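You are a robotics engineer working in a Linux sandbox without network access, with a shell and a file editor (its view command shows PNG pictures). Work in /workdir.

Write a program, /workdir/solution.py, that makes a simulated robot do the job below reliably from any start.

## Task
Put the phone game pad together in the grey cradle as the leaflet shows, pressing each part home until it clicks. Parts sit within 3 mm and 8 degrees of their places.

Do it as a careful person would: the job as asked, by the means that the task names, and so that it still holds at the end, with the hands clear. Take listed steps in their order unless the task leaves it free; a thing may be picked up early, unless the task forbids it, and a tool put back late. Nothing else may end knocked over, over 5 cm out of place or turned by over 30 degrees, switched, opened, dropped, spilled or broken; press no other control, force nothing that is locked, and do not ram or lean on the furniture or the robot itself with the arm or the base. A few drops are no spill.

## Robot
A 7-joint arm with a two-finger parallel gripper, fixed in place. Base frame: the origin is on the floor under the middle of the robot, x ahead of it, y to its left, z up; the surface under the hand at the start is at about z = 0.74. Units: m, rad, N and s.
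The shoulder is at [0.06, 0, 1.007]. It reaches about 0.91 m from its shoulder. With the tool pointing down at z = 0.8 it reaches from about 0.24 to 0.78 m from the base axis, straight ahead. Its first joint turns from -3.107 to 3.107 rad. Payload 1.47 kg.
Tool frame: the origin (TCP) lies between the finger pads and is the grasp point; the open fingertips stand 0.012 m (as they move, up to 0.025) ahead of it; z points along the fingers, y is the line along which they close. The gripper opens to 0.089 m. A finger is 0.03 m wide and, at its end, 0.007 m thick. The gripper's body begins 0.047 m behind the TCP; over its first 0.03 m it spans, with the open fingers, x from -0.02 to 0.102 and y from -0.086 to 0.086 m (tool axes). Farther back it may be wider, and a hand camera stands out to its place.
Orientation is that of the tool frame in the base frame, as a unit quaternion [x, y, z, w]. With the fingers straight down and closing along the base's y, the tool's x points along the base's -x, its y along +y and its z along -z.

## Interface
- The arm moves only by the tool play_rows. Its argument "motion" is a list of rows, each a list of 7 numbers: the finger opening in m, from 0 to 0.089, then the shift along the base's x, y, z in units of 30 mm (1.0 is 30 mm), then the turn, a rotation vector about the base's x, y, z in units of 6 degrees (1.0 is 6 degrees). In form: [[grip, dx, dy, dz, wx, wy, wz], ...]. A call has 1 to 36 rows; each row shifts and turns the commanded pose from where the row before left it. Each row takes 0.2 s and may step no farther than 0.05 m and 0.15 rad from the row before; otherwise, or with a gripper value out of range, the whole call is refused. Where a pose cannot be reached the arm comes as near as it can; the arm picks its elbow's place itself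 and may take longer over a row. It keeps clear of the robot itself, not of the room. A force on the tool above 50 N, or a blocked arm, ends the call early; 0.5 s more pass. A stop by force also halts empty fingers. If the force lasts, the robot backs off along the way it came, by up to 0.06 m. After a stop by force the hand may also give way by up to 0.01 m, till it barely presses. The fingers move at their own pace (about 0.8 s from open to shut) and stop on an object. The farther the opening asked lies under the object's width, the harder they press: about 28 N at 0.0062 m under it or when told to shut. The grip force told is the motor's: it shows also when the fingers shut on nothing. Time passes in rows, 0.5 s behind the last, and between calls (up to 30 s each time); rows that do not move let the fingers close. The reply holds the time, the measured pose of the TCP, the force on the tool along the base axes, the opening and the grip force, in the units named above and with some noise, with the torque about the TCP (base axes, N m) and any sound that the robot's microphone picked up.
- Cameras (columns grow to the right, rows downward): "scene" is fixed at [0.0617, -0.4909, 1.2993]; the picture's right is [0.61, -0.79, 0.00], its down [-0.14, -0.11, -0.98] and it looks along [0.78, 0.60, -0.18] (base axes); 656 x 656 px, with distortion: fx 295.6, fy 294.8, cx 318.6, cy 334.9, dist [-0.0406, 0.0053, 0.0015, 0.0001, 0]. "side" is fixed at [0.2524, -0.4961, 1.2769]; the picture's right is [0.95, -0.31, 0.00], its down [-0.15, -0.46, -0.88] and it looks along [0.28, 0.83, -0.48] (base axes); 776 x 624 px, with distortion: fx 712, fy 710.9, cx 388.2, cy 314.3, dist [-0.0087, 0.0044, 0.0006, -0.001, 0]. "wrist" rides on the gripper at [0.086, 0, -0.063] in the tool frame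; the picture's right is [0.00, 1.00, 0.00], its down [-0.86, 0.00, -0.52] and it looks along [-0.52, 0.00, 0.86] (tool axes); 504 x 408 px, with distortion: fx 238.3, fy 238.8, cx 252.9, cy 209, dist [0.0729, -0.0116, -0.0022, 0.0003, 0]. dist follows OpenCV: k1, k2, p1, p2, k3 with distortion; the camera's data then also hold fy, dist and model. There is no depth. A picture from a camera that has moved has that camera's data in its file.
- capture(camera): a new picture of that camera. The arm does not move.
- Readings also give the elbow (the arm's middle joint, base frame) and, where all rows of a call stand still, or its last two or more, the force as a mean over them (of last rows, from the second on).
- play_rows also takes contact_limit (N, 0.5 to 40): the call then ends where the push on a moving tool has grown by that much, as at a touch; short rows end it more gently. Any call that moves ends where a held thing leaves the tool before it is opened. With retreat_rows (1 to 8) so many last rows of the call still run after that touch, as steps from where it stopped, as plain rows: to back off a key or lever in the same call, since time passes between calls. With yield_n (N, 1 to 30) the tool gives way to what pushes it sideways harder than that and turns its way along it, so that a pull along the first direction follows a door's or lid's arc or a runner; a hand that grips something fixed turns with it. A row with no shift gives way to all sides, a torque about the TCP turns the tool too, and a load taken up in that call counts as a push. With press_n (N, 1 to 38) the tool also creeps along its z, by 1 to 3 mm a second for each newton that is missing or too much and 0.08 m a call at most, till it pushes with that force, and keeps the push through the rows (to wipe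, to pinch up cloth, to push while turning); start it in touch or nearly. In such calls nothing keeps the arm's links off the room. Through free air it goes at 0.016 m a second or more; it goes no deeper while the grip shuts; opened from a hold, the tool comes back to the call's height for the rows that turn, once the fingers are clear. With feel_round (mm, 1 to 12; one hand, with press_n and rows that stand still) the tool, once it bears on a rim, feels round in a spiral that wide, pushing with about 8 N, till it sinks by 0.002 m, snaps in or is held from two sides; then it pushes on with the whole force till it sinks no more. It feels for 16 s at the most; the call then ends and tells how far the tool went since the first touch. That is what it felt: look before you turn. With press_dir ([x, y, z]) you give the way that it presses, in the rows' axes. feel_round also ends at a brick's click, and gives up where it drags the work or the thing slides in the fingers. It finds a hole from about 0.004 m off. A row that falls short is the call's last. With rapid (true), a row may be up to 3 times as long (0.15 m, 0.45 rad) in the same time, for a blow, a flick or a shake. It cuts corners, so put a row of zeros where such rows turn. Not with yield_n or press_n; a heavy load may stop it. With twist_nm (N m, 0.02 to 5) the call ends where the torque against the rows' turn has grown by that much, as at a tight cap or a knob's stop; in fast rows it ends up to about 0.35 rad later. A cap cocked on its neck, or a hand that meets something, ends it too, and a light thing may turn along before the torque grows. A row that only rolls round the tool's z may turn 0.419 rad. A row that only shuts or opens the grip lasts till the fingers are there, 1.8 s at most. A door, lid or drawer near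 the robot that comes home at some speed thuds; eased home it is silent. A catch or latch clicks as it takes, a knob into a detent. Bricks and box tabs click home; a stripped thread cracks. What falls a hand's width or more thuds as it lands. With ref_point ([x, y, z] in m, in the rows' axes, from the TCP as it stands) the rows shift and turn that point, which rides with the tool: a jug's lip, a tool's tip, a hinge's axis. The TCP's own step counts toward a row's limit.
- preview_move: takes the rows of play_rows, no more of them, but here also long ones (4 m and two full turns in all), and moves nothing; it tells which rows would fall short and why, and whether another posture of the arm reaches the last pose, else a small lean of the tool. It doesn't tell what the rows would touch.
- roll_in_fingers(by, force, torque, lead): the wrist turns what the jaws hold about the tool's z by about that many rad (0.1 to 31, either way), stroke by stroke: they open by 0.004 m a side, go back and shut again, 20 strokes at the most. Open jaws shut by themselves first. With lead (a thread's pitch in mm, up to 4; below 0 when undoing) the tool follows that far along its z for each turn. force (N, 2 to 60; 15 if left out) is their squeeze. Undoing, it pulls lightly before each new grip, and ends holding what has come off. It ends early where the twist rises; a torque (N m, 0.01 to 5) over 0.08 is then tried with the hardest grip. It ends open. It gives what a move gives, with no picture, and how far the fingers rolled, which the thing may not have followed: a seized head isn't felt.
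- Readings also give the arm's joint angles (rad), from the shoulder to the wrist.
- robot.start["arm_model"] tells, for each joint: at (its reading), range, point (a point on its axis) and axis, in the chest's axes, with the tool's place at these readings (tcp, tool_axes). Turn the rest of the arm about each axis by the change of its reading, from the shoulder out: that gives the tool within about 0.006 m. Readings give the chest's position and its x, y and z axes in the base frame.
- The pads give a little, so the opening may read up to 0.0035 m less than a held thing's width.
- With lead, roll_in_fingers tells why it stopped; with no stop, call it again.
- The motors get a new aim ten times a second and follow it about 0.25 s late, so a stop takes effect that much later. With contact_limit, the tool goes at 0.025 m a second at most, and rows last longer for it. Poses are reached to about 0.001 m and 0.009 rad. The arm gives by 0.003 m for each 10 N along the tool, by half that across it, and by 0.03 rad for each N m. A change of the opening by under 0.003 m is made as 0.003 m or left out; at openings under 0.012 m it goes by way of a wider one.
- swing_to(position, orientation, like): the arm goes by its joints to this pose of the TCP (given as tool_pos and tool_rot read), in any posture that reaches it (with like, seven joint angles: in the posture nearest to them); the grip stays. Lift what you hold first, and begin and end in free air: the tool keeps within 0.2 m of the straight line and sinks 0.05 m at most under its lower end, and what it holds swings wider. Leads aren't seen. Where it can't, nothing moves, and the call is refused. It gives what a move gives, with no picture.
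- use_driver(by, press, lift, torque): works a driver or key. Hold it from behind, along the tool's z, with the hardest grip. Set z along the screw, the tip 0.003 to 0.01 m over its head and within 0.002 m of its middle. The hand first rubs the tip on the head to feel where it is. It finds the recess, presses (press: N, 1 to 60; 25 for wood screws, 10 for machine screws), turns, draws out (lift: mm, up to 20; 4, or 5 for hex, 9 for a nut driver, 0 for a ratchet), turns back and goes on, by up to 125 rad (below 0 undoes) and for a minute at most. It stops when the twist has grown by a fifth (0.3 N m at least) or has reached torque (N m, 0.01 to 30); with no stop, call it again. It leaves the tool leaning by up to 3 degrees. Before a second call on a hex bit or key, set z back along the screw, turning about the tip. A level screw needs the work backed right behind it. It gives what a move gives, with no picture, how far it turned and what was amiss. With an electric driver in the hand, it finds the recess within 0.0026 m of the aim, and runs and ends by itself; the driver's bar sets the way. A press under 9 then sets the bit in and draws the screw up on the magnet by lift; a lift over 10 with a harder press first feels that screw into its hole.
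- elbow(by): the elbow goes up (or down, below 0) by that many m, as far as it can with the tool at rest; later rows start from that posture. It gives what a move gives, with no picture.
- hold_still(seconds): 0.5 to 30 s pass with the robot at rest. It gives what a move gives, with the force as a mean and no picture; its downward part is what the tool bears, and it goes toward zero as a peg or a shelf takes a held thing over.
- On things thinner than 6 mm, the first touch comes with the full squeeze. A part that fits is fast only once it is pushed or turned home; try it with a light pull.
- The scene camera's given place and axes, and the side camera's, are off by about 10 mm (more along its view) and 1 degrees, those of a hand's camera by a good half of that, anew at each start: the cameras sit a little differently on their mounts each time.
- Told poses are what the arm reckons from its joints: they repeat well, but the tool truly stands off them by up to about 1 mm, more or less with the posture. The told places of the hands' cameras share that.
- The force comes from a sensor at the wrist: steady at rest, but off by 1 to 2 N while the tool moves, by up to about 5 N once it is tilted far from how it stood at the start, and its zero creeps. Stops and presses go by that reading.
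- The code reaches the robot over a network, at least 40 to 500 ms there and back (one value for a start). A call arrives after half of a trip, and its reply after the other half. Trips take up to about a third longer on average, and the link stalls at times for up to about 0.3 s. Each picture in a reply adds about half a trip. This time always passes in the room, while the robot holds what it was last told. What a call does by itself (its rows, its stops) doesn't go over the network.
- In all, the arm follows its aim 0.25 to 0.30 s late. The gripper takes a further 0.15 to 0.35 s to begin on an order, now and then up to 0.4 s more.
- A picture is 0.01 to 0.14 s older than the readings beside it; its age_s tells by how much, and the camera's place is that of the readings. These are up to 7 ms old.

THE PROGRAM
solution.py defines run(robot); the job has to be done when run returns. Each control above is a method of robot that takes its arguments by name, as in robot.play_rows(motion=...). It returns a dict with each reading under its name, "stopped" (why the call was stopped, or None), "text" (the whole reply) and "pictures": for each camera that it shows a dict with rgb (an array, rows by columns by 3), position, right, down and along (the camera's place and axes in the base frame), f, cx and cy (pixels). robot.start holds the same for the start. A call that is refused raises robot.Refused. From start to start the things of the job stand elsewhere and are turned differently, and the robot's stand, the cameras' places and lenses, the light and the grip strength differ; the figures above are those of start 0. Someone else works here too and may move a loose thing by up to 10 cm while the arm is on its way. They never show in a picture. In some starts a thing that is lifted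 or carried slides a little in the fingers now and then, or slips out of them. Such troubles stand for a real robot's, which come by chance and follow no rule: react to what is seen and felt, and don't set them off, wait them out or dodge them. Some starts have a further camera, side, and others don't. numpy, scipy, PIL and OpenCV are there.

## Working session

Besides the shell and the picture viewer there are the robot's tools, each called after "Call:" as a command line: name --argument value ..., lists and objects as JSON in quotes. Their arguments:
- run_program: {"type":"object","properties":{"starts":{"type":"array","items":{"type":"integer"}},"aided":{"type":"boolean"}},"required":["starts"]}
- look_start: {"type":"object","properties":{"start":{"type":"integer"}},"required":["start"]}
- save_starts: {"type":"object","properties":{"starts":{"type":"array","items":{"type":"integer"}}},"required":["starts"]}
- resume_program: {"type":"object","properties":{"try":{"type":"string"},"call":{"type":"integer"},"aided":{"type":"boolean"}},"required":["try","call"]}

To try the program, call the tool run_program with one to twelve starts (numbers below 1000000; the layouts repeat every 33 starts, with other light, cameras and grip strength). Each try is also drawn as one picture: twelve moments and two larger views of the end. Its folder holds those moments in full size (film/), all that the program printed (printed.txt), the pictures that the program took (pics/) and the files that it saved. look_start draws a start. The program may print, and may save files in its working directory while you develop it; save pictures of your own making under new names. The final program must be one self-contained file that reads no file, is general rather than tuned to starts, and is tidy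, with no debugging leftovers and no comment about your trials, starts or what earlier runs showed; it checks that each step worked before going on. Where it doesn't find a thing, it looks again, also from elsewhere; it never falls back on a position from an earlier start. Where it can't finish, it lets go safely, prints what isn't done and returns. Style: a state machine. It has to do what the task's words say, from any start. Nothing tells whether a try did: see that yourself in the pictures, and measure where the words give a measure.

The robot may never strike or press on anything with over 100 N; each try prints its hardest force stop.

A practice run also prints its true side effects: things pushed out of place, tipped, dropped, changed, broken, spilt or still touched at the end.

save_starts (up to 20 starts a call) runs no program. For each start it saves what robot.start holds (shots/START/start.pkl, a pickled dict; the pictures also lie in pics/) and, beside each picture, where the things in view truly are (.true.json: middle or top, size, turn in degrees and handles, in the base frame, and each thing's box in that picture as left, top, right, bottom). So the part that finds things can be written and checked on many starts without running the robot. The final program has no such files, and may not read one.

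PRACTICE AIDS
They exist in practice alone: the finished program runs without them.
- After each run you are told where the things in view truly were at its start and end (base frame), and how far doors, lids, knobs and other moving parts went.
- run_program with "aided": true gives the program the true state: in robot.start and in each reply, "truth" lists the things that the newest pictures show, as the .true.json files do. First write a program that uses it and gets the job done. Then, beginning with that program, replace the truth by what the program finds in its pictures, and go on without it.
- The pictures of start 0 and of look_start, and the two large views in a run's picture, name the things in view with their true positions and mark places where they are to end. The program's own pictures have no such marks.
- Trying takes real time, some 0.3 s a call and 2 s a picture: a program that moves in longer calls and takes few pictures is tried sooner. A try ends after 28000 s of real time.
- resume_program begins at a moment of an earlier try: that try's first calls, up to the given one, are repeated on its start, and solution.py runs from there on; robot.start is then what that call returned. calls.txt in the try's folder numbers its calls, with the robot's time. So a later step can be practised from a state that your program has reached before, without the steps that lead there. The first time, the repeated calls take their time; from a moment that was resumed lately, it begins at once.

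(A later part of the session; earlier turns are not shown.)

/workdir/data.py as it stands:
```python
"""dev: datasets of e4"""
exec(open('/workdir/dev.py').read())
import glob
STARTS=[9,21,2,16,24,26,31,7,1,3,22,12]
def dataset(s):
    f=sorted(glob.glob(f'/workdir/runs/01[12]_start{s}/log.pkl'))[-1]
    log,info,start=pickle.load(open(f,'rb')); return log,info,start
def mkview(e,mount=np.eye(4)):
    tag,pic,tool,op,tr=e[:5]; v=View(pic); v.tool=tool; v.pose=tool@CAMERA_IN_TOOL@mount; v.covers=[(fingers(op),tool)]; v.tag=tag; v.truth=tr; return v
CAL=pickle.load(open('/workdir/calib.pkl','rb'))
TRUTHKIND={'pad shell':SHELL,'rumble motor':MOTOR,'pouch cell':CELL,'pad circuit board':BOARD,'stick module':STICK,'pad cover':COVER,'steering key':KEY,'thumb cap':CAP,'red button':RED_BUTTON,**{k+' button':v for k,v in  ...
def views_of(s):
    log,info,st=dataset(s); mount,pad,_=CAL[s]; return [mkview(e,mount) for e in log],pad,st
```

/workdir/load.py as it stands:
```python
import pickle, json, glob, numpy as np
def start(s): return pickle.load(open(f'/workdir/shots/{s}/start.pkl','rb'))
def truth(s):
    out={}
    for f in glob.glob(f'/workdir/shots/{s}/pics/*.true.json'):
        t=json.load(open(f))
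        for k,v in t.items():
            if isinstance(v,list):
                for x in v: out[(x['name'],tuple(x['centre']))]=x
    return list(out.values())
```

```bash
cd /workdir && cat src/g_*.py src/c_*.py
```

```text
# ---------------------------------------------------------------- choosing grasps

LEANS = np.array([0, 12, -12, 25, -25, 33, -33, -45, -57, -62]) * DEG
ASKEW = np.array([0, 12, -12, 22, -22, 31, -31]) * DEG  # the part swings round as the jaws close
PAD_WIDTH, PAD_LENGTH = 0.03, 0.036
SPARE = 8 * MM  # the fingers come down this much wider than they must

# tool: the pose of the hand that takes the part; part: its pose once the jaws have squared it
GRASP = np.dtype([("tool", float, (4, 4)), ("part", float, (4, 4)), ("lean", float),
                  ("width", float), ("opening", float), ("cost", float)])
# goal: the pose in which the part is let go, which is its seat if `home`, else on the bench
Plan = namedtuple("Plan", "grasp goal home")


def hold_of(grasp):
    """The tool's pose in the frame of the part."""
    return np.linalg.inv(grasp.part) @ grasp.tool


def pinches(patch, lean):
    """Places for the middle of the fingertips on a side of a part, seen along the closing line.

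    Gives places, centres of contact and costs: a deep grip in the middle of part and pad is cheap.
    """
    along, back = np.array([np.cos(lean), np.sin(lean)]), np.array([-np.sin(lean), np.cos(lean)])
    low, high = patch.min(0), patch.max(0)
    steps = np.maximum((2.5 * MM, 0.7 * MM), (high - low) / 25)
    count = int(((high[0] - low[0]) / 2 + PAD_WIDTH) / steps[0])
    corners = grid((low[0] + high[0]) / 2 + steps[0] * np.arange(-count, count + 1),
                   np.arange(high[1] - 3.5 * MM, low[1] - 6 * MM, -steps[1]))[..., :2].reshape(-1, 2)
    tips = corners + along * np.copysign(PAD_WIDTH / 2, lean)
    offsets = patch - tips[:, None]
    depths = np.min([offsets @ back, PAD_WIDTH / 2 - np.abs(offsets @ along), PAD_LENGTH - offsets @ back], 0)
    firm = depths.max(1) > 3 * MM
    tips, depths = tips[firm], depths[firm]
    contacts = (depths > 0) @ patch / (depths > 0).sum(1, keepdims=True)
    shallow = np.clip(1 - depths.max(1) / (9 * MM), 0, 1)
    return tips, contacts, (4 * shallow ** 2 + 12 * np.abs(contacts[:, 0]) + 1.2 * abs(lean)
                            + 25 * np.abs((contacts - tips) @ along) + 10 * (contacts - tips) @ back)


def flanks(thing):
    """The ways to close on a part's first block along a level line.

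    Gives the part's squared pose, a level frame with y along that line, points on the block's
    side in that frame's x and z, and the width.
    """
    kind, solid = thing.kind, thing.kind.solid
    if kind.turns:
        ways = [(thing.pose, turn(z=yaw * DEG)) for yaw in range(0, 360, 90)]
    else:
        ways = [(thing.pose @ turn(z=yaw * DEG), np.eye(4)) for yaw in range(0, 360, 15)]
    if np.ptp(solid.blocks[0].vertices[:, 2]) > solid.high[2] - 0.5 * MM:
        ways += [(thing.pose, ON_FRONT), (thing.pose, ON_BACK)]
    for T, way in ways:
        block = apply(inverse(way), solid.blocks[0].vertices)
        closing, width = (T @ way)[:3, 1], np.ptp(block[:, 1])
        if abs(closing[2]) > (0.5 if kind.turns or tilt_of(T) < 1 else 0.14) or width > 0.07:
            continue
        level = unit(closing * (1, 1, 0))
        part = about_middle(solid, T, turn(*np.cross(closing, level)))
        frame = shift(*middle(thing)) @ turn(z=np.arctan2(-level[0], level[1]))
        side = block[block[:, 1] > block[:, 1].max() - 0.1 * MM]
        xs, zs = (np.linspace(side[:, k].min(), side[:, k].max(), int(np.ptp(side[:, k]) / MM) + 1) for k in (0, 2))
        patch = apply(inverse(frame) @ part @ way, grid(xs, zs).reshape(-1, 3)[:, [0, 2, 1]])
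        yield part, frame, patch[:, ::2], width


def grasps(thing, bench):
    """All grasps of a part that keep the fingertips off the bench or card under it."""
    solid = thing.kind.solid
    ground = min(CARD, apply(thing.pose, solid.hull)[:, 2].min() - bench)
    found = [np.zeros(0, GRASP)]
    for (part, frame, patch, width), lean in itertools.product(flanks(thing), LEANS):
        tips, contacts, costs = pinches(patch, lean)
        lowest = frame[2, 3] + tips[:, 1] - abs(np.sin(lean)) * PAD_WIDTH / 2 - bench
        tools = np.tile(hand_down(0, lean) @ shift(z=-fingertip(width)), (len(tips), 1, 1))
        tools[:, [0, 2], 3] += tips
        pivots = apply(frame, contacts[:, :1] * (1, 0, 0))
        for askew in ASKEW if lean < -20 * DEG and (thing.kind.turns or tilt_of(part) > 1) else ASKEW[:1]:
            swings = np.tile(turn(z=askew), (len(tips), 1, 1))
            swings[:, :3, 3] = pivots - apply(turn(z=askew), pivots)
            batch = np.zeros(len(tips), GRASP)
            batch["tool"], batch["part"], batch["lean"] = swings @ frame @ tools, swings @ part, lean
            batch["width"] = width
            batch["opening"] = min(WIDEST, width / np.cos(askew) + 1.4 * PAD_WIDTH * abs(np.tan(askew)) + SPARE)
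            batch["cost"] = costs + 1.5 * abs(askew) + 0.8 * (lowest < CARD)
            found.append(batch[lowest > ground + MM])
    return np.concatenate(found).view(np.recarray)


class Planner:
    """Finds a grasp of a part that also serves to put it in its seat, or else nearer to that."""

    def __init__(self, kinematics, pad, others):
        self.kinematics, self.pad, self.others = kinematics, pad, others
        self.relief = Relief(pad, others)

    def clear(self, relief, tools, openings, gap):
        """Whether the hand has that gap and can be there, for each pose and opening."""
        clear = np.zeros(len(tools), bool)
        for opening in set(openings):
            clear[openings == opening] = relief.hand_gap(tools[openings == opening], opening) > gap
        for rise in (0, 0.03):
            clear[clear] = self.kinematics.reaches(shift(z=rise) @ tools[clear])
        return clear

    def picks(self, thing, failed=()):
        """The grasps that the hand has room and reach for, in batches, cheapest first."""
        relief, hull = Relief(self.pad, self.others + [thing]), thing.kind.solid.hull
        found = grasps(thing, self.pad[2, 3])
        for tool in failed:
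            found.cost += np.abs(found.tool - tool).max((1, 2)) < 0.1
        found = found[np.argsort(found.cost)]
        room = min(0, self.relief.gap([thing.pose], hull)[0]) - 3 * MM
        for first in range(0, len(found), 2000):
            batch = found[first:first + 2000]
            batch = batch[self.relief.gap(batch.part, hull) > room]
            batch = batch[self.clear(relief, batch.tool, batch.opening, 0.5 * MM)]
            if len(batch):
                yield batch

    def direct(self, thing, seat, failed=()):
        """A plan that takes the part straight to its seat, if there is one."""
        kind = thing.kind
        goals = np.array([seat @ turn(z=yaw) for yaw in np.arange(0, 360, 360 / (kind.turns or 4)) * DEG])
        steepest = 63 * DEG if kind is BOARD else 34 * DEG
        for batch in self.picks(thing, failed):
            batch, ends = np.repeat(batch, len(goals)), np.tile(goals, (len(batch), 1, 1))
            tools = ends @ hold_of(batch)
            leans = np.arccos(-tools[:, 2, 2].clip(-1, 1))
            usable = leans < steepest
            usable[usable] = self.clear(self.relief, tools[usable], batch.width[usable] + 0.5 * MM, MM - kind.drop)
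            if usable.any():
                best = np.argmin(batch.cost + 0.5 * leans + 0.1 * np.abs(tools[:, :3, 1] @ self.pad[:3, 0])
                                 + 99 * ~usable)
                return Plan(batch[best], ends[best], True)
        return None

    def turnovers(self, thing, failed):
        """Ways to put the part down as near to upright as can be, best first.

        Each is a grasp, the part's pose when let go over the origin and its pose once settled.
        """
        kind, options = thing.kind, {}
        for batch in self.picks(thing, failed):
            for grasp in batch[np.unique(np.c_[batch.lean, hold_of(batch)[:, :3].reshape(-1, 12)].round(3),
                                         axis=0, return_index=True)[1]]:
                to_part = inverse(hold_of(grasp))
                axes = (hand_down(0) @ to_part)[:3, :3]
                axis = axes[:, 2 if abs(axes[1, 2]) < 0.5 else 0]
                for wanted in wrap(np.arctan2(axis[0], axis[2]) + np.arange(4) * np.pi / 2):
                    lean = np.clip(wanted, LEANS.min(), LEANS.max())
                    held, settled = hand_down(0, lean) @ to_part, hand_down(0, wanted) @ to_part
                    corner = -fingertip(grasp.width) * np.cos(lean) - PAD_WIDTH / 2 * abs(np.sin(lean))
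                    cost = grasp.cost - 5 * settled[2, 2] + 4 * abs(wanted - lean) + 0.3 * abs(lean)
                    key = tuple(np.round([wanted, *grasp.tool[:3, :3].ravel()], 1))
                    if abs(wanted - lean) < 29 * DEG and cost < options.get(key, (np.inf,))[0] \
                            and corner > apply(held, kind.solid.hull)[:, 2].min() + MM \
                            and any(abs(settled[2, 2] - rest[2, 2]) < 0.1 for rest in kind.rests):
                        options[key] = cost, grasp, *[kind.resting(T, (0, 0, 0), 0) for T in (held, settled)]
            if len(options) > 30:
                break
        return [option[1:] for option in sorted(options.values(), key=lambda option: option[0])]

    def free_spots(self, radius):
        """Level frames on the bare bench in front of the mat with that much room round them."""
        places = grid(np.arange(-0.36, 0.37, 0.03), (-0.15, -0.18, -0.21, -0.24)).reshape(-1, 3)
        spots = np.array([self.pad @ pose(place) for place in places])
        ring = np.array([(r * np.cos(a), r * np.sin(a), 0) for a in np.arange(24) * 15 * DEG
                         for r in np.linspace(0, radius, 8)])
        costs = np.abs(np.linalg.norm(spots[:, :2, 3], axis=1) - 0.56) + 0.1 * (places[:, 1] > -0.17)
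        spots = spots[np.argsort(costs)]
        return spots[self.relief.gap(spots, ring, wide=True) > -MM]

    def staged(self, thing, seat, failed=()):
        """A plan that puts the part on the bench, if possible so that it goes to its seat from there."""
        spots, fallback = self.free_spots(thing.kind.solid.radius + 0.02)[:24], None
        for grasp, held, settled in self.turnovers(thing, failed)[:4]:
            for yaw in np.array([0, 4, 2, 6, 1, 3, 5, 7]) * 45 * DEG:
                frames = spots @ turn(z=yaw)
                clear = self.clear(self.relief, frames @ held @ hold_of(grasp),
                                   np.full(len(frames), grasp.width + SPARE), 0.3 * MM)
                for frame in frames[clear][:1]:
                    plan = Plan(grasp, frame @ held, False)
                    if self.direct(Thing(thing.kind, frame @ settled), seat):
                        return plan
                    fallback = fallback or plan
            if fallback:
                break
        return fallback

    def push(self, thing):
        """The pose in which the shut fingertips bear on the middle of a part with most room."""
        top = apply(thing.pose, thing.kind.solid.centre * (1, 1, 2))
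        yaws = yaw_of(self.pad) + np.arange(24) * 15 * DEG
        tools = np.array([shift(*top) @ hand_down(yaw) @ shift(z=-fingertip(0)) for yaw in yaws])
        merits = np.minimum(self.relief.hand_gap(tools, 0), 4 * MM) + self.kinematics.reaches(tools)
        return tools[np.argmax(merits + 0.1 * MM * np.cos(4 * (yaws - yaws[0])))]


# ---------------------------------------------------------------- pictures and model fitting

Matches = namedtuple("Matches", "points pixels normals weights expected")
Fit = namedtuple("Fit", "pose support")


def sample(image, pixels, outside=0):
    return cv2.remap(image, pixels.astype(np.float32), None, cv2.INTER_LINEAR,
                     borderMode=cv2.BORDER_CONSTANT, borderValue=outside)


class View:
    """A picture with its camera. `covers` are the (solid, pose) pairs that ride in front of it."""

    def __init__(self, picture, covers=()):
        self.rgb = np.asarray(picture["rgb"], np.float32)
        self.focus = np.array([picture["f"], picture.get("fy", picture["f"])])
        self.middle = np.array([picture["cx"], picture["cy"]])
        self.dist = np.array(picture.get("dist", np.zeros(5)), float)
        axes = np.array([picture[name] for name in ("right", "down", "along")], float).T
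        self.pose = pose(picture["position"], Rotation.from_matrix(axes).as_matrix())
        self.covers = list(covers)

    @property
    def eye(self):
        return self.pose[:3, 3]

    def project(self, points, camera=None):
        local = apply(inverse(self.pose if camera is None else camera), points)
        depth = np.maximum(local[..., 2], np.hypot(local[..., 0], local[..., 1]) / 1.8 + 1e-6)
        x, y = local[..., 0] / depth, local[..., 1] / depth
        k1, k2, p1, p2, k3 = self.dist
        r2 = x * x + y * y
        gain = 1 + r2 * (k1 + r2 * (k2 + r2 * k3)) + 2 * (p1 * y + p2 * x)
        return np.stack([x * gain + p2 * r2, y * gain + p1 * r2], -1) * self.focus + self.middle

    def shows(self, pixels, border=3):
        size = np.array(self.rgb.shape[1::-1])
        return np.all((pixels > border) & (pixels < size - 1 - border), -1)

    def hides(self, points, covers=()):
        hidden = np.zeros(len(points), bool)
        for solid, T in self.covers + list(covers):
            eye = apply(inverse(T), self.eye)
            offsets = apply(inverse(T), points) - eye
            hidden |= solid.cast(eye, unit(offsets))[0] < np.linalg.norm(offsets, axis=1) - 0.5 * MM
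        return hidden

    def match(self, solid, T, reach, covers=()):
        """Looks for the solid's edges up to `reach` pixels from where pose T puts them."""
        edges = solid.edges(apply(inverse(T), self.eye), 0.8 / self.focus[0])
        points = apply(T, edges.points)
        pixels = self.project(points)
        across = edges.across @ T[:3, :3].T * 0.4 * MM
        seen = self.shows(pixels, reach + 3) \
            & ~self.hides(points + across, covers) & ~self.hides(points - across, covers)
        if not seen.any():
            return Matches(np.zeros((0, 3)), np.zeros((0, 2)), np.zeros((0, 2)), np.zeros(0), 0)
        local, pixels = edges.points[seen], pixels[seen]
        along = unit(self.project(apply(T, local + 0.1 * MM * edges.tangents[seen])) - pixels)
        normals = along[:, ::-1] * (-1, 1)
        offsets = np.arange(-reach - 1, reach + 1.1, 0.25)
        line = pixels[:, None] + offsets[:, None] * normals[:, None]
        profile = sum(cv2.remap(self.rgb, (line + k * along[:, None]).astype(np.float32), None,
                                cv2.INTER_CUBIC) for k in (-1, 0, 1)) / 3
        step = np.linalg.norm(profile[:, 6:] - profile[:, :-6], axis=2)
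        offsets = offsets[4:-4]
        peaks = (step[:, 1:-1] > step[:, :-2]) & (step[:, 1:-1] >= step[:, 2:])
        merit = peaks * step[:, 1:-1] * np.exp(-0.85 * (offsets / reach) ** 2)
        best = merit.argmax(1)
        before, top, after = (step[np.arange(len(best)), best + k] for k in range(3))
        offset = offsets[best] + 0.125 * (before - after) / np.minimum(before - 2 * top + after, -1e-6)
        found = merit.max(1) > 5
        return Matches(local[found], (pixels + offset[:, None] * normals)[found], normals[found],
                       np.minimum(1, top[found] / 30), len(local))

    def misfit(self, matches, T, camera=None):
        pixels = self.project(apply(T, matches.points), camera)
        return np.sum((pixels - matches.pixels) * matches.normals, 1)


def fit(solid, guess, views, sigma, frame=None, reaches=(3, 2, 1.5), covers=()):
    """Moves a solid onto its edges in the views; sigma is the freedom along and about `frame`."""
    frame = shift(*apply(guess, solid.centre)) if frame is None else frame
    local = inverse(frame) @ guess

    def residuals(x):
        T = frame @ nudge(x) @ local
        return (np.concatenate([view.misfit(m, T) for view, m in zip(views, matches)]),
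                np.concatenate([m.weights for m in matches]))

    x = np.zeros(6)
    for reach in reaches:
        matches = [view.match(solid, frame @ nudge(x) @ local, reach, covers) for view in views]
        x = solve(residuals, x, sigma)
    misfits, weights = residuals(x)
    support = np.sum(weights * (np.abs(misfits) < 0.8)) / max(1, sum(m.expected for m in matches))
    return Fit(frame @ nudge(x) @ local, float(support))


# ---------------------------------------------------------------- the cradle

BENCH_HEIGHT = 0.74

# How the cradle and what lies round it look: x range, y range, blueness, log brightness
CRADLE_SCENE = [
    ((-0.40, 0.37), (-0.16, 0.22), -0.6, 0.15),
    ((-0.32, 0.345), (-0.07, 0.21), 0.5, -0.6),
    ((-0.29, 0.315), (0.10, 0.195), -0.4, -0.2),
    ((-0.29, -0.12), (-0.058, 0.065), -0.4, 0.2),
    ((0.135, 0.31), (-0.058, 0.065), -0.4, 0.2),
    ((-0.098, 0.098), (-0.048, 0.048), 0.0, 0.0),
    ((-0.028, 0.028), (0.0355, 0.0465), -0.1, 0.7),
]


def grid(xs, ys, z=0.0):
    x, y = np.meshgrid(xs, ys)
    return np.stack([x, y, np.full_like(x, z)], -1)


def correlate_cradle(view, frames, span, window, cell):
    """The best match, within `span` of any of the frames, of a window of the cradle's scene."""
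    xs, ys = (np.arange(low, high, cell) for low, high in window)
    template = np.zeros((len(ys), len(xs), 2), np.float32)
    for (x0, x1), (y0, y1), *tones in CRADLE_SCENE:
        template[np.ix_((ys >= y0) & (ys < y1), (xs >= x0) & (xs < x1))] = tones
    logs = np.log(cv2.GaussianBlur(view.rgb, None, 0.8) + 8)
    tones = np.dstack([logs[..., 2] - logs[..., 0], logs.mean(2)])
    steps = round(span / cell)
    ground = grid(*[axis[0] + cell * np.arange(-steps, len(axis) + steps) for axis in (xs, ys)], 0.011)
    best = Fit(None, -1.0)
    for frame in frames:
        flat = sample(tones, view.project(apply(frame, ground)), np.median(tones, (0, 1)).tolist())
        flat += (np.indices(flat.shape).sum(0) % 2).astype(np.float32) * 0.02
        _, score, _, place = cv2.minMaxLoc(cv2.matchTemplate(flat, template, cv2.TM_CCOEFF_NORMED))
        if score > best.support:
            best = Fit(frame @ shift(*(np.array(place) - steps) * cell), score)
    return best


def spot_cradle(view):
    """A rough pose of the cradle from a distant view."""
    frames = [shift(0.2, 0, BENCH_HEIGHT) @ turn(z=yaw * DEG) for yaw in range(0, 360, 5)]
    return correlate_cradle(view, frames, 0.8, CRADLE_SCENE[0][:2], 6 * MM)


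def fit_cradle(view, guess, span, spread):
    """The pose of the cradle as one close view has it, within a span and a spread of yaw."""
    frames = [guess @ turn(z=yaw) for yaw in np.arange(-spread, spread + 0.01, 1.5 * DEG)]
    near = correlate_cradle(view, frames, span, ((-0.115, 0.115), (-0.062, 0.07)), 1 * MM).pose
    sigma = [4 * MM] * 3 + [0.01, 0.01, 0.02]
    near = fit(CRADLE.solid, near, [view], sigma, reaches=(5, 4, 3)).pose
    tries = [fit(CRADLE.solid, near @ shift(x * MM), [view], sigma, reaches=(4, 2))
             for x in range(-36, 37, 4)]
    return fit(CRADLE.solid, max(tries, key=lambda f: f.support).pose, [view], sigma)


def calibrate(views, seen):
    """The correction of the hand camera's mount and the pad frame that explain all views.

    `seen` holds the pose of the cradle that each view gives by itself.
    """
    start = shift(*np.median([T[:2, 3] for T in seen], 0), BENCH_HEIGHT) @ turn(z=yaw_of(seen[0]))

    def cameras(x):
        return [shift(*slip) @ view.pose @ nudge(x[6:12]) for view, slip in zip(views, x[12:].reshape(-1, 3))]

    def residuals(x):
        pad = start @ nudge(x[:6])
        return (np.concatenate([view.misfit(m, pad, camera)
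                                for view, m, camera in zip(views, matches, cameras(x))]),
                np.concatenate([m.weights for m in matches]))

    sigma = [0.01, 0.01, 0.3 * MM, 2e-4, 2e-4, 0.05] + [0.01] * 3 + [0.02] * 3 + [0.03 * MM] * 3 * len(views)
    x = np.zeros(len(sigma))
    for scale in (10, 2, 0.5, 0.5):
        matches = [view.match(CRADLE.solid, T, 2) for view, T in zip(views, seen)]
        x = solve(residuals, x, sigma, scale)
        if scale < 10:
            seen = [view.pose @ inverse(camera) @ start @ nudge(x[:6]) for view, camera in zip(views, cameras(x))]
    return nudge(x[6:12]), start @ nudge(x[:6]), float(np.median(np.abs(residuals(x)[0])))
```

```bash
cd /workdir && cat src/d_*.py; cat dev.py; cat t11.py; cat par.sh
```

```text
# ---------------------------------------------------------------- finding parts by their paints

# The looks of each paint relative to the cradle's grey: warmth, greenness and log brightness,
# and their spreads along the hue, across the hue and in brightness
PAINTS = {
    "mat": [(-0.42, 0.0, -0.4, 0.1, 0.03, 0.3)],
    "wood": [(0.48, 0.08, 0.35, 0.085, 0.03, 0.33), (0.72, 0.12, -0.2, 0.14, 0.035, 0.35)],
    "black": [(0.02, 0.0, -0.9, 0.11, 0.04, 0.45), (0.25, 0.04, -1.3, 0.15, 0.05, 0.45),
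              (0.0, 0.0, -0.15, 0.08, 0.03, 0.25)],
    "white": [(0.09, 0.01, 0.6, 0.09, 0.025, 0.3)],
    "blue": [(-1.1, -0.06, -0.3, 0.22, 0.05, 0.35)],
    "green": [(-0.23, 0.48, -0.2, 0.18, 0.1, 0.4)],
    "teal": [(-0.8, 0.5, -0.5, 0.3, 0.13, 0.6)],
    "purple": [(-0.2, -0.55, -0.4, 0.2, 0.12, 0.7)],
    "red": [(1.35, -0.5, -0.5, 0.38, 0.12, 0.6), (0.65, -0.2, 0.3, 0.2, 0.07, 0.3)],
    "orange": [(1.55, 0.08, -0.3, 0.35, 0.09, 0.6), (0.85, 0.0, 0.5, 0.2, 0.05, 0.25)],
    "yellow": [(1.3, 0.42, 0.2, 0.3, 0.07, 0.4), (0.6, 0.18, 0.75, 0.15, 0.04, 0.3)],
}
# Surfaces that look like any of several paints; pale ones may also take on the tint of the bench
BLENDS = {"pale": ("white",), "grey": ("black", "white"), "any": tuple(PAINTS)}

Thing = namedtuple("Thing", "kind pose")
Match = namedtuple("Match", "pose amount share")


def middle(thing):
    return apply(thing.pose, thing.kind.solid.centre)


def solids(things):
    return [(thing.kind.solid, thing.pose) for thing in things]


def cradle_grey(views, pad):
    plate = apply(pad, grid(np.linspace(-0.07, 0.07, 15), np.linspace(-0.025, 0.025, 6), 0.012))
    return np.nanmedian([sample(view.rgb, view.project(plate), (np.nan,) * 3) for view in views], (0, 1, 2))


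def tones_of(rgb, grey):
    red, green, blue = np.log(rgb / grey + 0.12).astype(np.float32).transpose(2, 0, 1)
    return np.array([red - blue, green - (red + blue) / 2, (red + green + blue) / 3])


def log_likelihood(offsets, spreads):
    squares = sum((offset / spread) ** 2 for offset, spread in zip(offsets, spreads))
    return -4.5 * np.log1p(squares / 6) - float(np.log(np.prod(spreads)))


def paint_likelihood(tones, look):
    cos, sin = unit(np.array(look[:2] if np.hypot(*look[:2]) > 0.2 else [1, 0.17])).tolist()
    warmth, greenness, light = (tone - value for tone, value in zip(tones, look))
    return log_likelihood((cos * warmth + sin * greenness, cos * greenness - sin * warmth, light), look[3:])


class Evidence:
    """Where a view speaks for (1) or against (-1) each paint, beyond what known things explain."""

    def __init__(self, view, grey, known=()):
        self.view = view
        tones = tones_of(cv2.GaussianBlur(view.rgb, None, 0.6), grey)
        odds = {paint: np.max([paint_likelihood(tones, look) for look in looks], 0)
                for paint, looks in PAINTS.items()}
        around = tones_of(cv2.medianBlur(view.rgb.astype(np.uint8), 61), grey)
        gloss = log_likelihood(tones - around, (0.06, 0.025, 0.15)) - 99 * (np.abs(around[0] - 0.33) > 0.15)
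        bench = np.max([odds.pop("mat"), odds.pop("wood"), gloss], 0).astype(np.float32)
        likeliest = np.max(list(odds.values()), 0)
        self.bench = np.tanh((bench - likeliest) / 3)
        self.images = {paint: np.tanh(np.minimum(odds[paint] - bench, 1.2 * (odds[paint] - likeliest) + 5) / 3)
                       for paint in odds}
        self.images["pale"] = np.maximum(self.images["white"], -0.5 * (1 - self.bench))
        self.images["grey"] = np.maximum(self.images["white"], self.images["black"])
        self.images["any"] = np.zeros_like(bench)
        for solid, T in view.covers + solids(known):
            self.explain(solid, T)

    def explain(self, solid, T):
        """Takes the pixels of a known thing out: they count only for paints that it has not."""
        mask = np.zeros(self.bench.shape, np.uint8)
        for block in solid.blocks:
            if not block.cut:
                outline = cv2.convexHull(self.view.project(apply(T, block.vertices)).round().astype(np.int32))
                cv2.fillConvexPoly(mask, outline, 1)
                cv2.polylines(mask, [outline], True, 1, 3)
        mask = mask > 0
        own = {"black"}.union(*[BLENDS.get(block.paint, [block.paint]) for block in solid.blocks])
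        for paint, image in self.images.items():
            image[mask] = 0 if own & set(BLENDS.get(paint, [paint])) else np.maximum(image[mask], 0)

    def weigh(self, solid, T, offsets, fineness):
        """The area of a solid's image, and for each offset the evidence in it less that round it."""
        eye = apply(inverse(T), self.view.eye)
        sight = solid.centre - eye
        spans = solid.hull - solid.centre
        spans -= np.outer(spans @ unit(sight), unit(sight))
        across = np.linalg.svd(spans, full_matrices=False)[2][:2]
        low = (spans @ across.T).min(0) * 1.1 - 3 * MM
        size = (spans @ across.T).max(0) * 1.1 + 3 * MM - low
        cell = np.sqrt(np.prod(size)) / fineness
        fan = grid(*[start + np.arange(cell / 2, length, cell) for start, length in zip(low, size)])
        rays = unit(sight + fan[..., :2].reshape(-1, 2) @ across)
        depth, block = solid.cast(eye, rays)
        inside = block >= 0
        points = apply(T, eye + rays * np.where(inside, depth, np.linalg.norm(sight))[:, None])
        pixels = self.view.project(points)
        flow = (self.view.project(points + MM * np.eye(3)[:, None]) - pixels) / MM
        pixels = pixels + np.tensordot(offsets, flow, 1)
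        total = -np.maximum(0, sample(self.images[solid.paints[0]], pixels[:, ~inside])).sum(1)
        for paint in set(solid.paints[block[inside]]):
            total += sample(self.images[paint], pixels[:, solid.paints[block] == paint]).sum(1)
        return inside.sum() * cell ** 2, total * cell ** 2


def best_match(solid, poses, evidences, offsets=np.zeros((1, 3)), fineness=18):
    """The pose and offset with the most evidence; `share` is its part of what there could be."""
    best = None
    for T in poses:
        areas, amounts = zip(*[evidence.weigh(solid, T, offsets, fineness) for evidence in evidences])
        amount = np.mean(amounts, 0)
        if best is None or amount.max() > best.amount:
            best = Match(shift(*offsets[amount.argmax()]) @ T, amount.max(), amount.max() / np.mean(areas))
    return best


def square(span, count, heights=(0,)):
    steps = np.linspace(-span, span, count)
    return np.vstack([grid(steps, steps, z).reshape(-1, 3) for z in heights])


def about_middle(solid, T, motion):
    centre = apply(T, solid.centre)
    return shift(*centre) @ motion @ shift(*-centre) @ T


def search(kind, rest, place, evidences, span):
    """The best way for a part to lie in one resting pose within a span of a place."""
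    solid, floor = kind.solid, kind.floors.mean()
    step = (10 if solid.radius > 0.02 else 20) * DEG
    count = 2 * int(span / max(1.5 * MM, solid.radius / 20)) + 3
    found = best_match(solid, [kind.resting(rest, place + floor * UP, yaw) for yaw in kind.yaws(rest, step)],
                       evidences, square(span, count)).pose
    return best_match(solid, [about_middle(solid, found, turn(z=k * step / 3)) for k in range(-2, 3)],
                      evidences, square(4 * span / count, 9, kind.floors - floor), fineness=26)


def spots(kind, evidences, pad, area, count):
    """The places on the bench where the kind's paints stand out most, and how exact they are."""
    solid, cell = kind.solid, 2 * MM
    narrow, long = np.sort(np.abs(apply(kind.rests[0], solid.high - solid.low)[:2]))
    ground = apply(pad, grid(*[np.arange(low, high, cell) for low, high in area], kind.floors.mean() + 8 * MM))
    total = seen = 0
    for evidence in evidences:
        pixels = evidence.view.project(ground)
        total += sample(np.max([evidence.images[paint] for paint in set(solid.paints[:-1])], 0), pixels)
        seen += evidence.view.shows(pixels)
    mean = np.maximum(0, total / np.maximum(seen, 2)).astype(np.float32)
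    heat = cv2.GaussianBlur(mean, None, (narrow + long) / cell / 7) - cv2.GaussianBlur(mean, None, long / cell / 1.5)
    places = []
    for _ in range(count):
        row, column = np.unravel_index(heat.argmax(), heat.shape)
        places.append(np.r_[ground[row, column, :2], pad[2, 3]])
        cv2.circle(heat, (int(column), int(row)), int(long * 0.7 / cell), -1, -1)
    return places, 0.3 * long - 0.1 * narrow + 2 * MM


def clearest(evidences, point, count):
    """The views that show a point best."""
    def badness(evidence):
        view = evidence.view
        hidden = not view.shows(view.project(point), 20) or view.hides(point[None])[0]
        return np.linalg.norm(point - view.eye) + hidden
    ranked = sorted(evidences, key=badness)[:count]
    return ranked[:1] + [evidence for evidence in ranked[1:] if badness(evidence) < 1]


def find(kind, evidences, pad, area):
    """The likeliest pose of a part of this kind anywhere in an area of the bench."""
    places, span = spots(kind, evidences, pad, area, 3 if kind.solid.radius > 0.025 else 7)
    rated = []
    for rest, prior in zip(kind.rests, (1, 0.4, 0.3, 0.3)):
        matches = [search(kind, rest, place, clearest(evidences, place, 3), span) for place in places]
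        rated += [(prior * match.amount * abs(match.share), match) for match in matches]
        best = max(rated, key=lambda entry: entry[0])[1]
        if best.share > 0.3:
            break
    return best


LEAFLET_STAND = shift(y=0.232) @ turn(x=61 * DEG)


def find_leaflet(evidences, pad):
    """The leaflet leans behind the mat, where the bench does not show."""
    xs = np.arange(-0.36, 0.36, 2 * MM)
    stand = pad @ LEAFLET_STAND
    strip = apply(stand, grid(xs, np.arange(0.01, 0.05, 2 * MM)))
    pixels = [evidence.view.project(strip) for evidence in evidences]
    covered = sum(sample(-evidence.bench, p) for evidence, p in zip(evidences, pixels))
    seen = sum(evidence.view.shows(p) for evidence, p in zip(evidences, pixels))
    x = xs[np.convolve((covered / np.maximum(seen, 1)).mean(0), np.ones(215), "same").argmax()]
    return Thing(LEAFLET, stand @ shift(x))


LOCKED = 1e-6
CARD = 4 * MM  # a part may lie with one edge on a card this thick


def refine(kind, place, evidences, covers):
    """The pose of a part that lies near a place, from close views, and how well it explains them."""
    solid, views = kind.solid, [evidence.view for evidence in evidences]

    def rated(T, tilt, handicap):
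        found = fit(solid, T, views, [2 * MM] * 3 + [tilt, tilt, 0.05 if kind.turns or tilt_of(T) > 1 else LOCKED],
                    covers=covers)
        share = best_match(solid, [found.pose], evidences, fineness=60).share
        return Fit(found.pose, found.support + share - handicap)

    flat = []
    for rest, handicap in zip(kind.rests, (0, 0.08, 0.12, 0.12)):
        found = search(kind, rest, place, evidences, 4 * MM + solid.radius / 10).pose
        ways = (0, np.pi) if len(kind.yaws(rest, np.pi)) > 1 else (0,)
        flat.append(max((rated(about_middle(solid, found, turn(z=yaw)), LOCKED, handicap) for yaw in ways),
                        key=lambda f: f.support))
    best = max(flat, key=lambda f: f.support)
    slope = CARD / np.linalg.norm(solid.hull[:, :2], axis=1).max() / 2
    starts = [(flat[0].pose, 0.1)] + [(best.pose, 0.2)] * (best is not flat[0])
    for (start, handicap), way in itertools.product(starts, np.arange(6) * 60 * DEG):
        found = rated(about_middle(solid, start, turn(*1.3 * slope * np.array([np.cos(way), np.sin(way)]))),
                      slope, handicap)
        if found.support > best.support and np.linalg.norm(rotation_between(start, found.pose)[:2]) > 0.75 * slope:
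            best = found
    return best


def level_sigma(kind, T, spread):
    """The freedom of a part that can only slide and turn on what it lies on."""
    return [spread, spread, LOCKED, LOCKED, LOCKED, 0.03 if kind.turns or tilt_of(T) > 1 else LOCKED]


def settle(kind, T, views, bench, covers):
    """Fits a part anew at the height of the floor that it seems to lie on."""
    heights = apply(T, kind.solid.hull)[:, 2] - bench
    drop = min(kind.floors - heights.min(), key=abs)
    if abs(drop) > 1.5 * MM:
        return T
    return fit(kind.solid, shift(z=drop) @ T, views, level_sigma(kind, T, MM), reaches=(2, 1.5), covers=covers).pose


def examine(kind, guess, views, covers):
    """The pose of a part that lies on the assembly near a guess, by its edges alone."""
    sigma = [2 * MM] * 3 + [0.05, 0.05, 0.05 if kind.turns else LOCKED]
    offsets = np.vstack([np.zeros(3), np.eye(3), -np.eye(3)]) * 2 * MM
    return max((fit(kind.solid, shift(*offset) @ guess, views, sigma, covers=covers) for offset in offsets),
               key=lambda found: found.support)


def find_holder(cell, evidences):
    """The clip holder, if it shows on either side of the cell, whose card it shares."""
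    guesses = [cell.pose @ turn(z=way) @ shift(x * MM, -0.0685, -0.008) for way in (0, np.pi) for x in (5, 9, 13)]
    found = max((fit(HOLDER.solid, T, [evidence.view for evidence in clearest(evidences, T[:3, 3], 2)],
                     level_sigma(HOLDER, T, 3 * MM), reaches=(4, 3, 2)) for T in guesses),
                key=lambda found: found.support)
    return [Thing(HOLDER, found.pose)] if found.support > 0.6 else []
"""dev: load the sections as one namespace"""
import glob as _g
for _f in sorted(_g.glob('/workdir/src/*.py')): exec(compile(open(_f).read(),_f,'exec'))
np.set_printoptions(precision=4,suppress=True,linewidth=170)
def overlay(view,items,size=(420,320),pad=8,gamma=0.55,covers=()):
    """crop round the first item, edges drawn as dots; picture turned upright"""
    uvs=[]
    for solid,T in items:
        e=solid.edges(apply(inverse(T),view.eye),0.8/238); P=apply(T,e.points); uvs.append(view.project(P[~view.hides(P,covers)]))
    box=view.project(apply(items[0][1],items[0][0].hull)); lo=box.min(0)-pad; hi=box.max(0)+pad; s=min(size[0]/(hi-lo)[0],size[1]/(hi-lo)[1]); c=(lo+hi)/2
    A=np.array([[-s,0,size[0]/2+c[0]*s],[0,-s,size[1]/2+c[1]*s]]); im=cv2.warpAffine((255*(np.clip(view.rgb[:,:,::-1],0,255)/255.)**gamma).astype(np.uint8),A,size,flags=cv2.INTER_CUBIC)
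    for uv,col in zip(uvs,[(255,0,255),(0,255,0),(255,255,0),(0,0,255)]*9):
        for q in uv@A[:,:2].T+A[:,2]: cv2.circle(im,(int(q[0]*8),int(q[1]*8)),8,col,-1,cv2.LINE_AA,3)
    return im
def sheet(ims,n,name='/workdir/v/a.png',labels=None):
    ims=[i.copy() for i in ims]
    for i,l in zip(ims,labels or []): cv2.putText(i,str(l),(3,14),0,0.5,(0,0,0),3); cv2.putText(i,str(l),(3,14),0,0.5,(255,255,255),1)
    ims=ims+[np.zeros_like(ims[0])]*(-len(ims)%n)
    cv2.imwrite(name,np.vstack([np.hstack(ims[i:i+n]) for i in range(0,len(ims),n)]))
import pickle
def runlog(run):
    import glob; return pickle.load(open(glob.glob(f'/workdir/runs/{run:03d}_*/log.pkl')[0],'rb'))
def crop(rgb,box=(100,130,404,408),s=1.5,gamma=0.5):
    x0,y0,x1,y1=box; return cv2.resize((255*(np.asarray(rgb)[y0:y1,x0:x1,::-1][::-1,::-1]/255.)**gamma).astype(np.uint8),None,fx=s,fy=s,interpolation=cv2.INTER_CUBIC)
def runviews(run):
    """(log, snaps, start); log entries of captures get .view"""
    import glob; d=sorted(glob.glob(f'/workdir/runs/{run}*'))[0]
    log,sn,st=pickle.load(open(d+'/log.pkl','rb')); last=st
    for e in log:
        if 'tool_pos' in e['reply']: last=e['reply']
        if e['pic'] is not None and e['args']['camera']=='wrist':
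            v=View(e['pic']); v.tool=pose(last['tool_pos'],v.pose[:3,:3]@CAMERA_IN_TOOL[:3,:3].T); v.pose=v.tool@CAMERA_IN_TOOL@e['mount']; v.covers=[(fingers(last['opening']),v.tool)]
            v.truth=e['reply'].get('truth'); v.n=e['n']; v.state=e['state']; v.step=e['step']; e['view']=v
    return log,sn,st
KINDS={k.name:k for k in [*SEARCH_ORDER,CRADLE,LEAFLET,HOLDER]}
def snapat(sn,n):
    import types
    def dec(v):
        if isinstance(v,tuple) and v and isinstance(v[0],str) and v[0]=='T': return Thing(KINDS[v[1]],v[2])
        if isinstance(v,tuple) and v and isinstance(v[0],str) and v[0]=='P':
            g=np.zeros(1,GRASP)
            for k in v[1]: g[k]=v[1][k]
            return Plan(g.view(np.recarray)[0],*v[2:])
        if isinstance(v,list): return [dec(x) for x in v]
        return v
    a,b=pickle.loads([x for x in sn if x[0]<=n][-1][2]); J=Job.__new__(Job); J.__dict__.update({k:dec(v) for k,v in a.items()}); J.arm=types.SimpleNamespace(**b); return J
def full(v,gamma=0.6,s=1): return cv2.resize((255*(v.rgb[::-1,::-1,::-1]/255.)**gamma).astype(np.uint8),None,fx=s,fy=s,interpolation=cv2.INTER_CUBIC)
exec(open('data.py').read())
from load import start,truth
import time,sys
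PADS=pickle.load(open('pads.pkl','rb'))
def desc(p):
    if p is None: return '-----'
    g=p.grasp; H=hold_of(g); T2=p.goal@H; tip=apply(H,(0,0,fingertip(g.width)))*1000
    return f"{'' if p.home else 'B '}w{g.width*1000:.0f}{'' if g.opening-g.width<0.0081 else '/%.0f'%(g.opening*1000)} l{g.lean/DEG:.0f}>{np.arctan2(-T2[2,0],-T2[2,2])/DEG:.0f} {str(tip.round().astype(int)).replace('  ',' ')}"
def things_of(s,pad):
    out=[]
    for t in truth(s):
        k=TRUTHKIND.get(t['name'])
        if k is None: continue
        rest=UPRIGHT if t['tilt']<45 else ON_FRONT
        if any(o.kind is k and np.linalg.norm(middle(o)[:2]-t['centre'][:2])<0.004 for o in out): continue
        out.append(Thing(k,k.resting(rest,(*t['centre'][:2],t['foot_top_z'][0]-0.74+pad[2,3]),t['yaw']*DEG)))
    return out
only=[a for a in sys.argv[1:] if not a.isdigit()]
for s in [int(a) for a in sys.argv[1:] if a.isdigit()]:
    pad=PADS[s]; pad=shift(*pad[:2,3],0.74)@turn(z=yaw_of(pad)); K=Kinematics(start(s))
    things=things_of(s,pad)+[Thing(CRADLE,pad),Thing(LEAFLET,pad@shift(y=0.232)@turn(x=61*DEG))]
    row=[]
    for stp in STEPS:
        th=[t for t in things if t.kind is stp.kind]
        if th and (distance(th[0].pose,pad)>0.08):
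            th=th[0]; things=[t for t in things if t is not th]; t0=time.time()
            if not only or stp.kind.name[:5] in only:
                P=Planner(K,pad,things); p=P.direct(th,pad@stp.seat) or P.staged(th,pad@stp.seat)
                row.append(f'{stp.kind.name[:5]} {desc(p)} {time.time()-t0:.0f}s')
        things.append(Thing(stp.kind,pad@stp.seat))
    print(s,' | '.join(row),flush=True)
#!/bin/bash
export OMP_NUM_THREADS=1
python $1 9 21 2 16 24 26 > /tmp/o1 2>&1 &
python $1 31 7 1 3 22 12; wait; cat /tmp/o1
```

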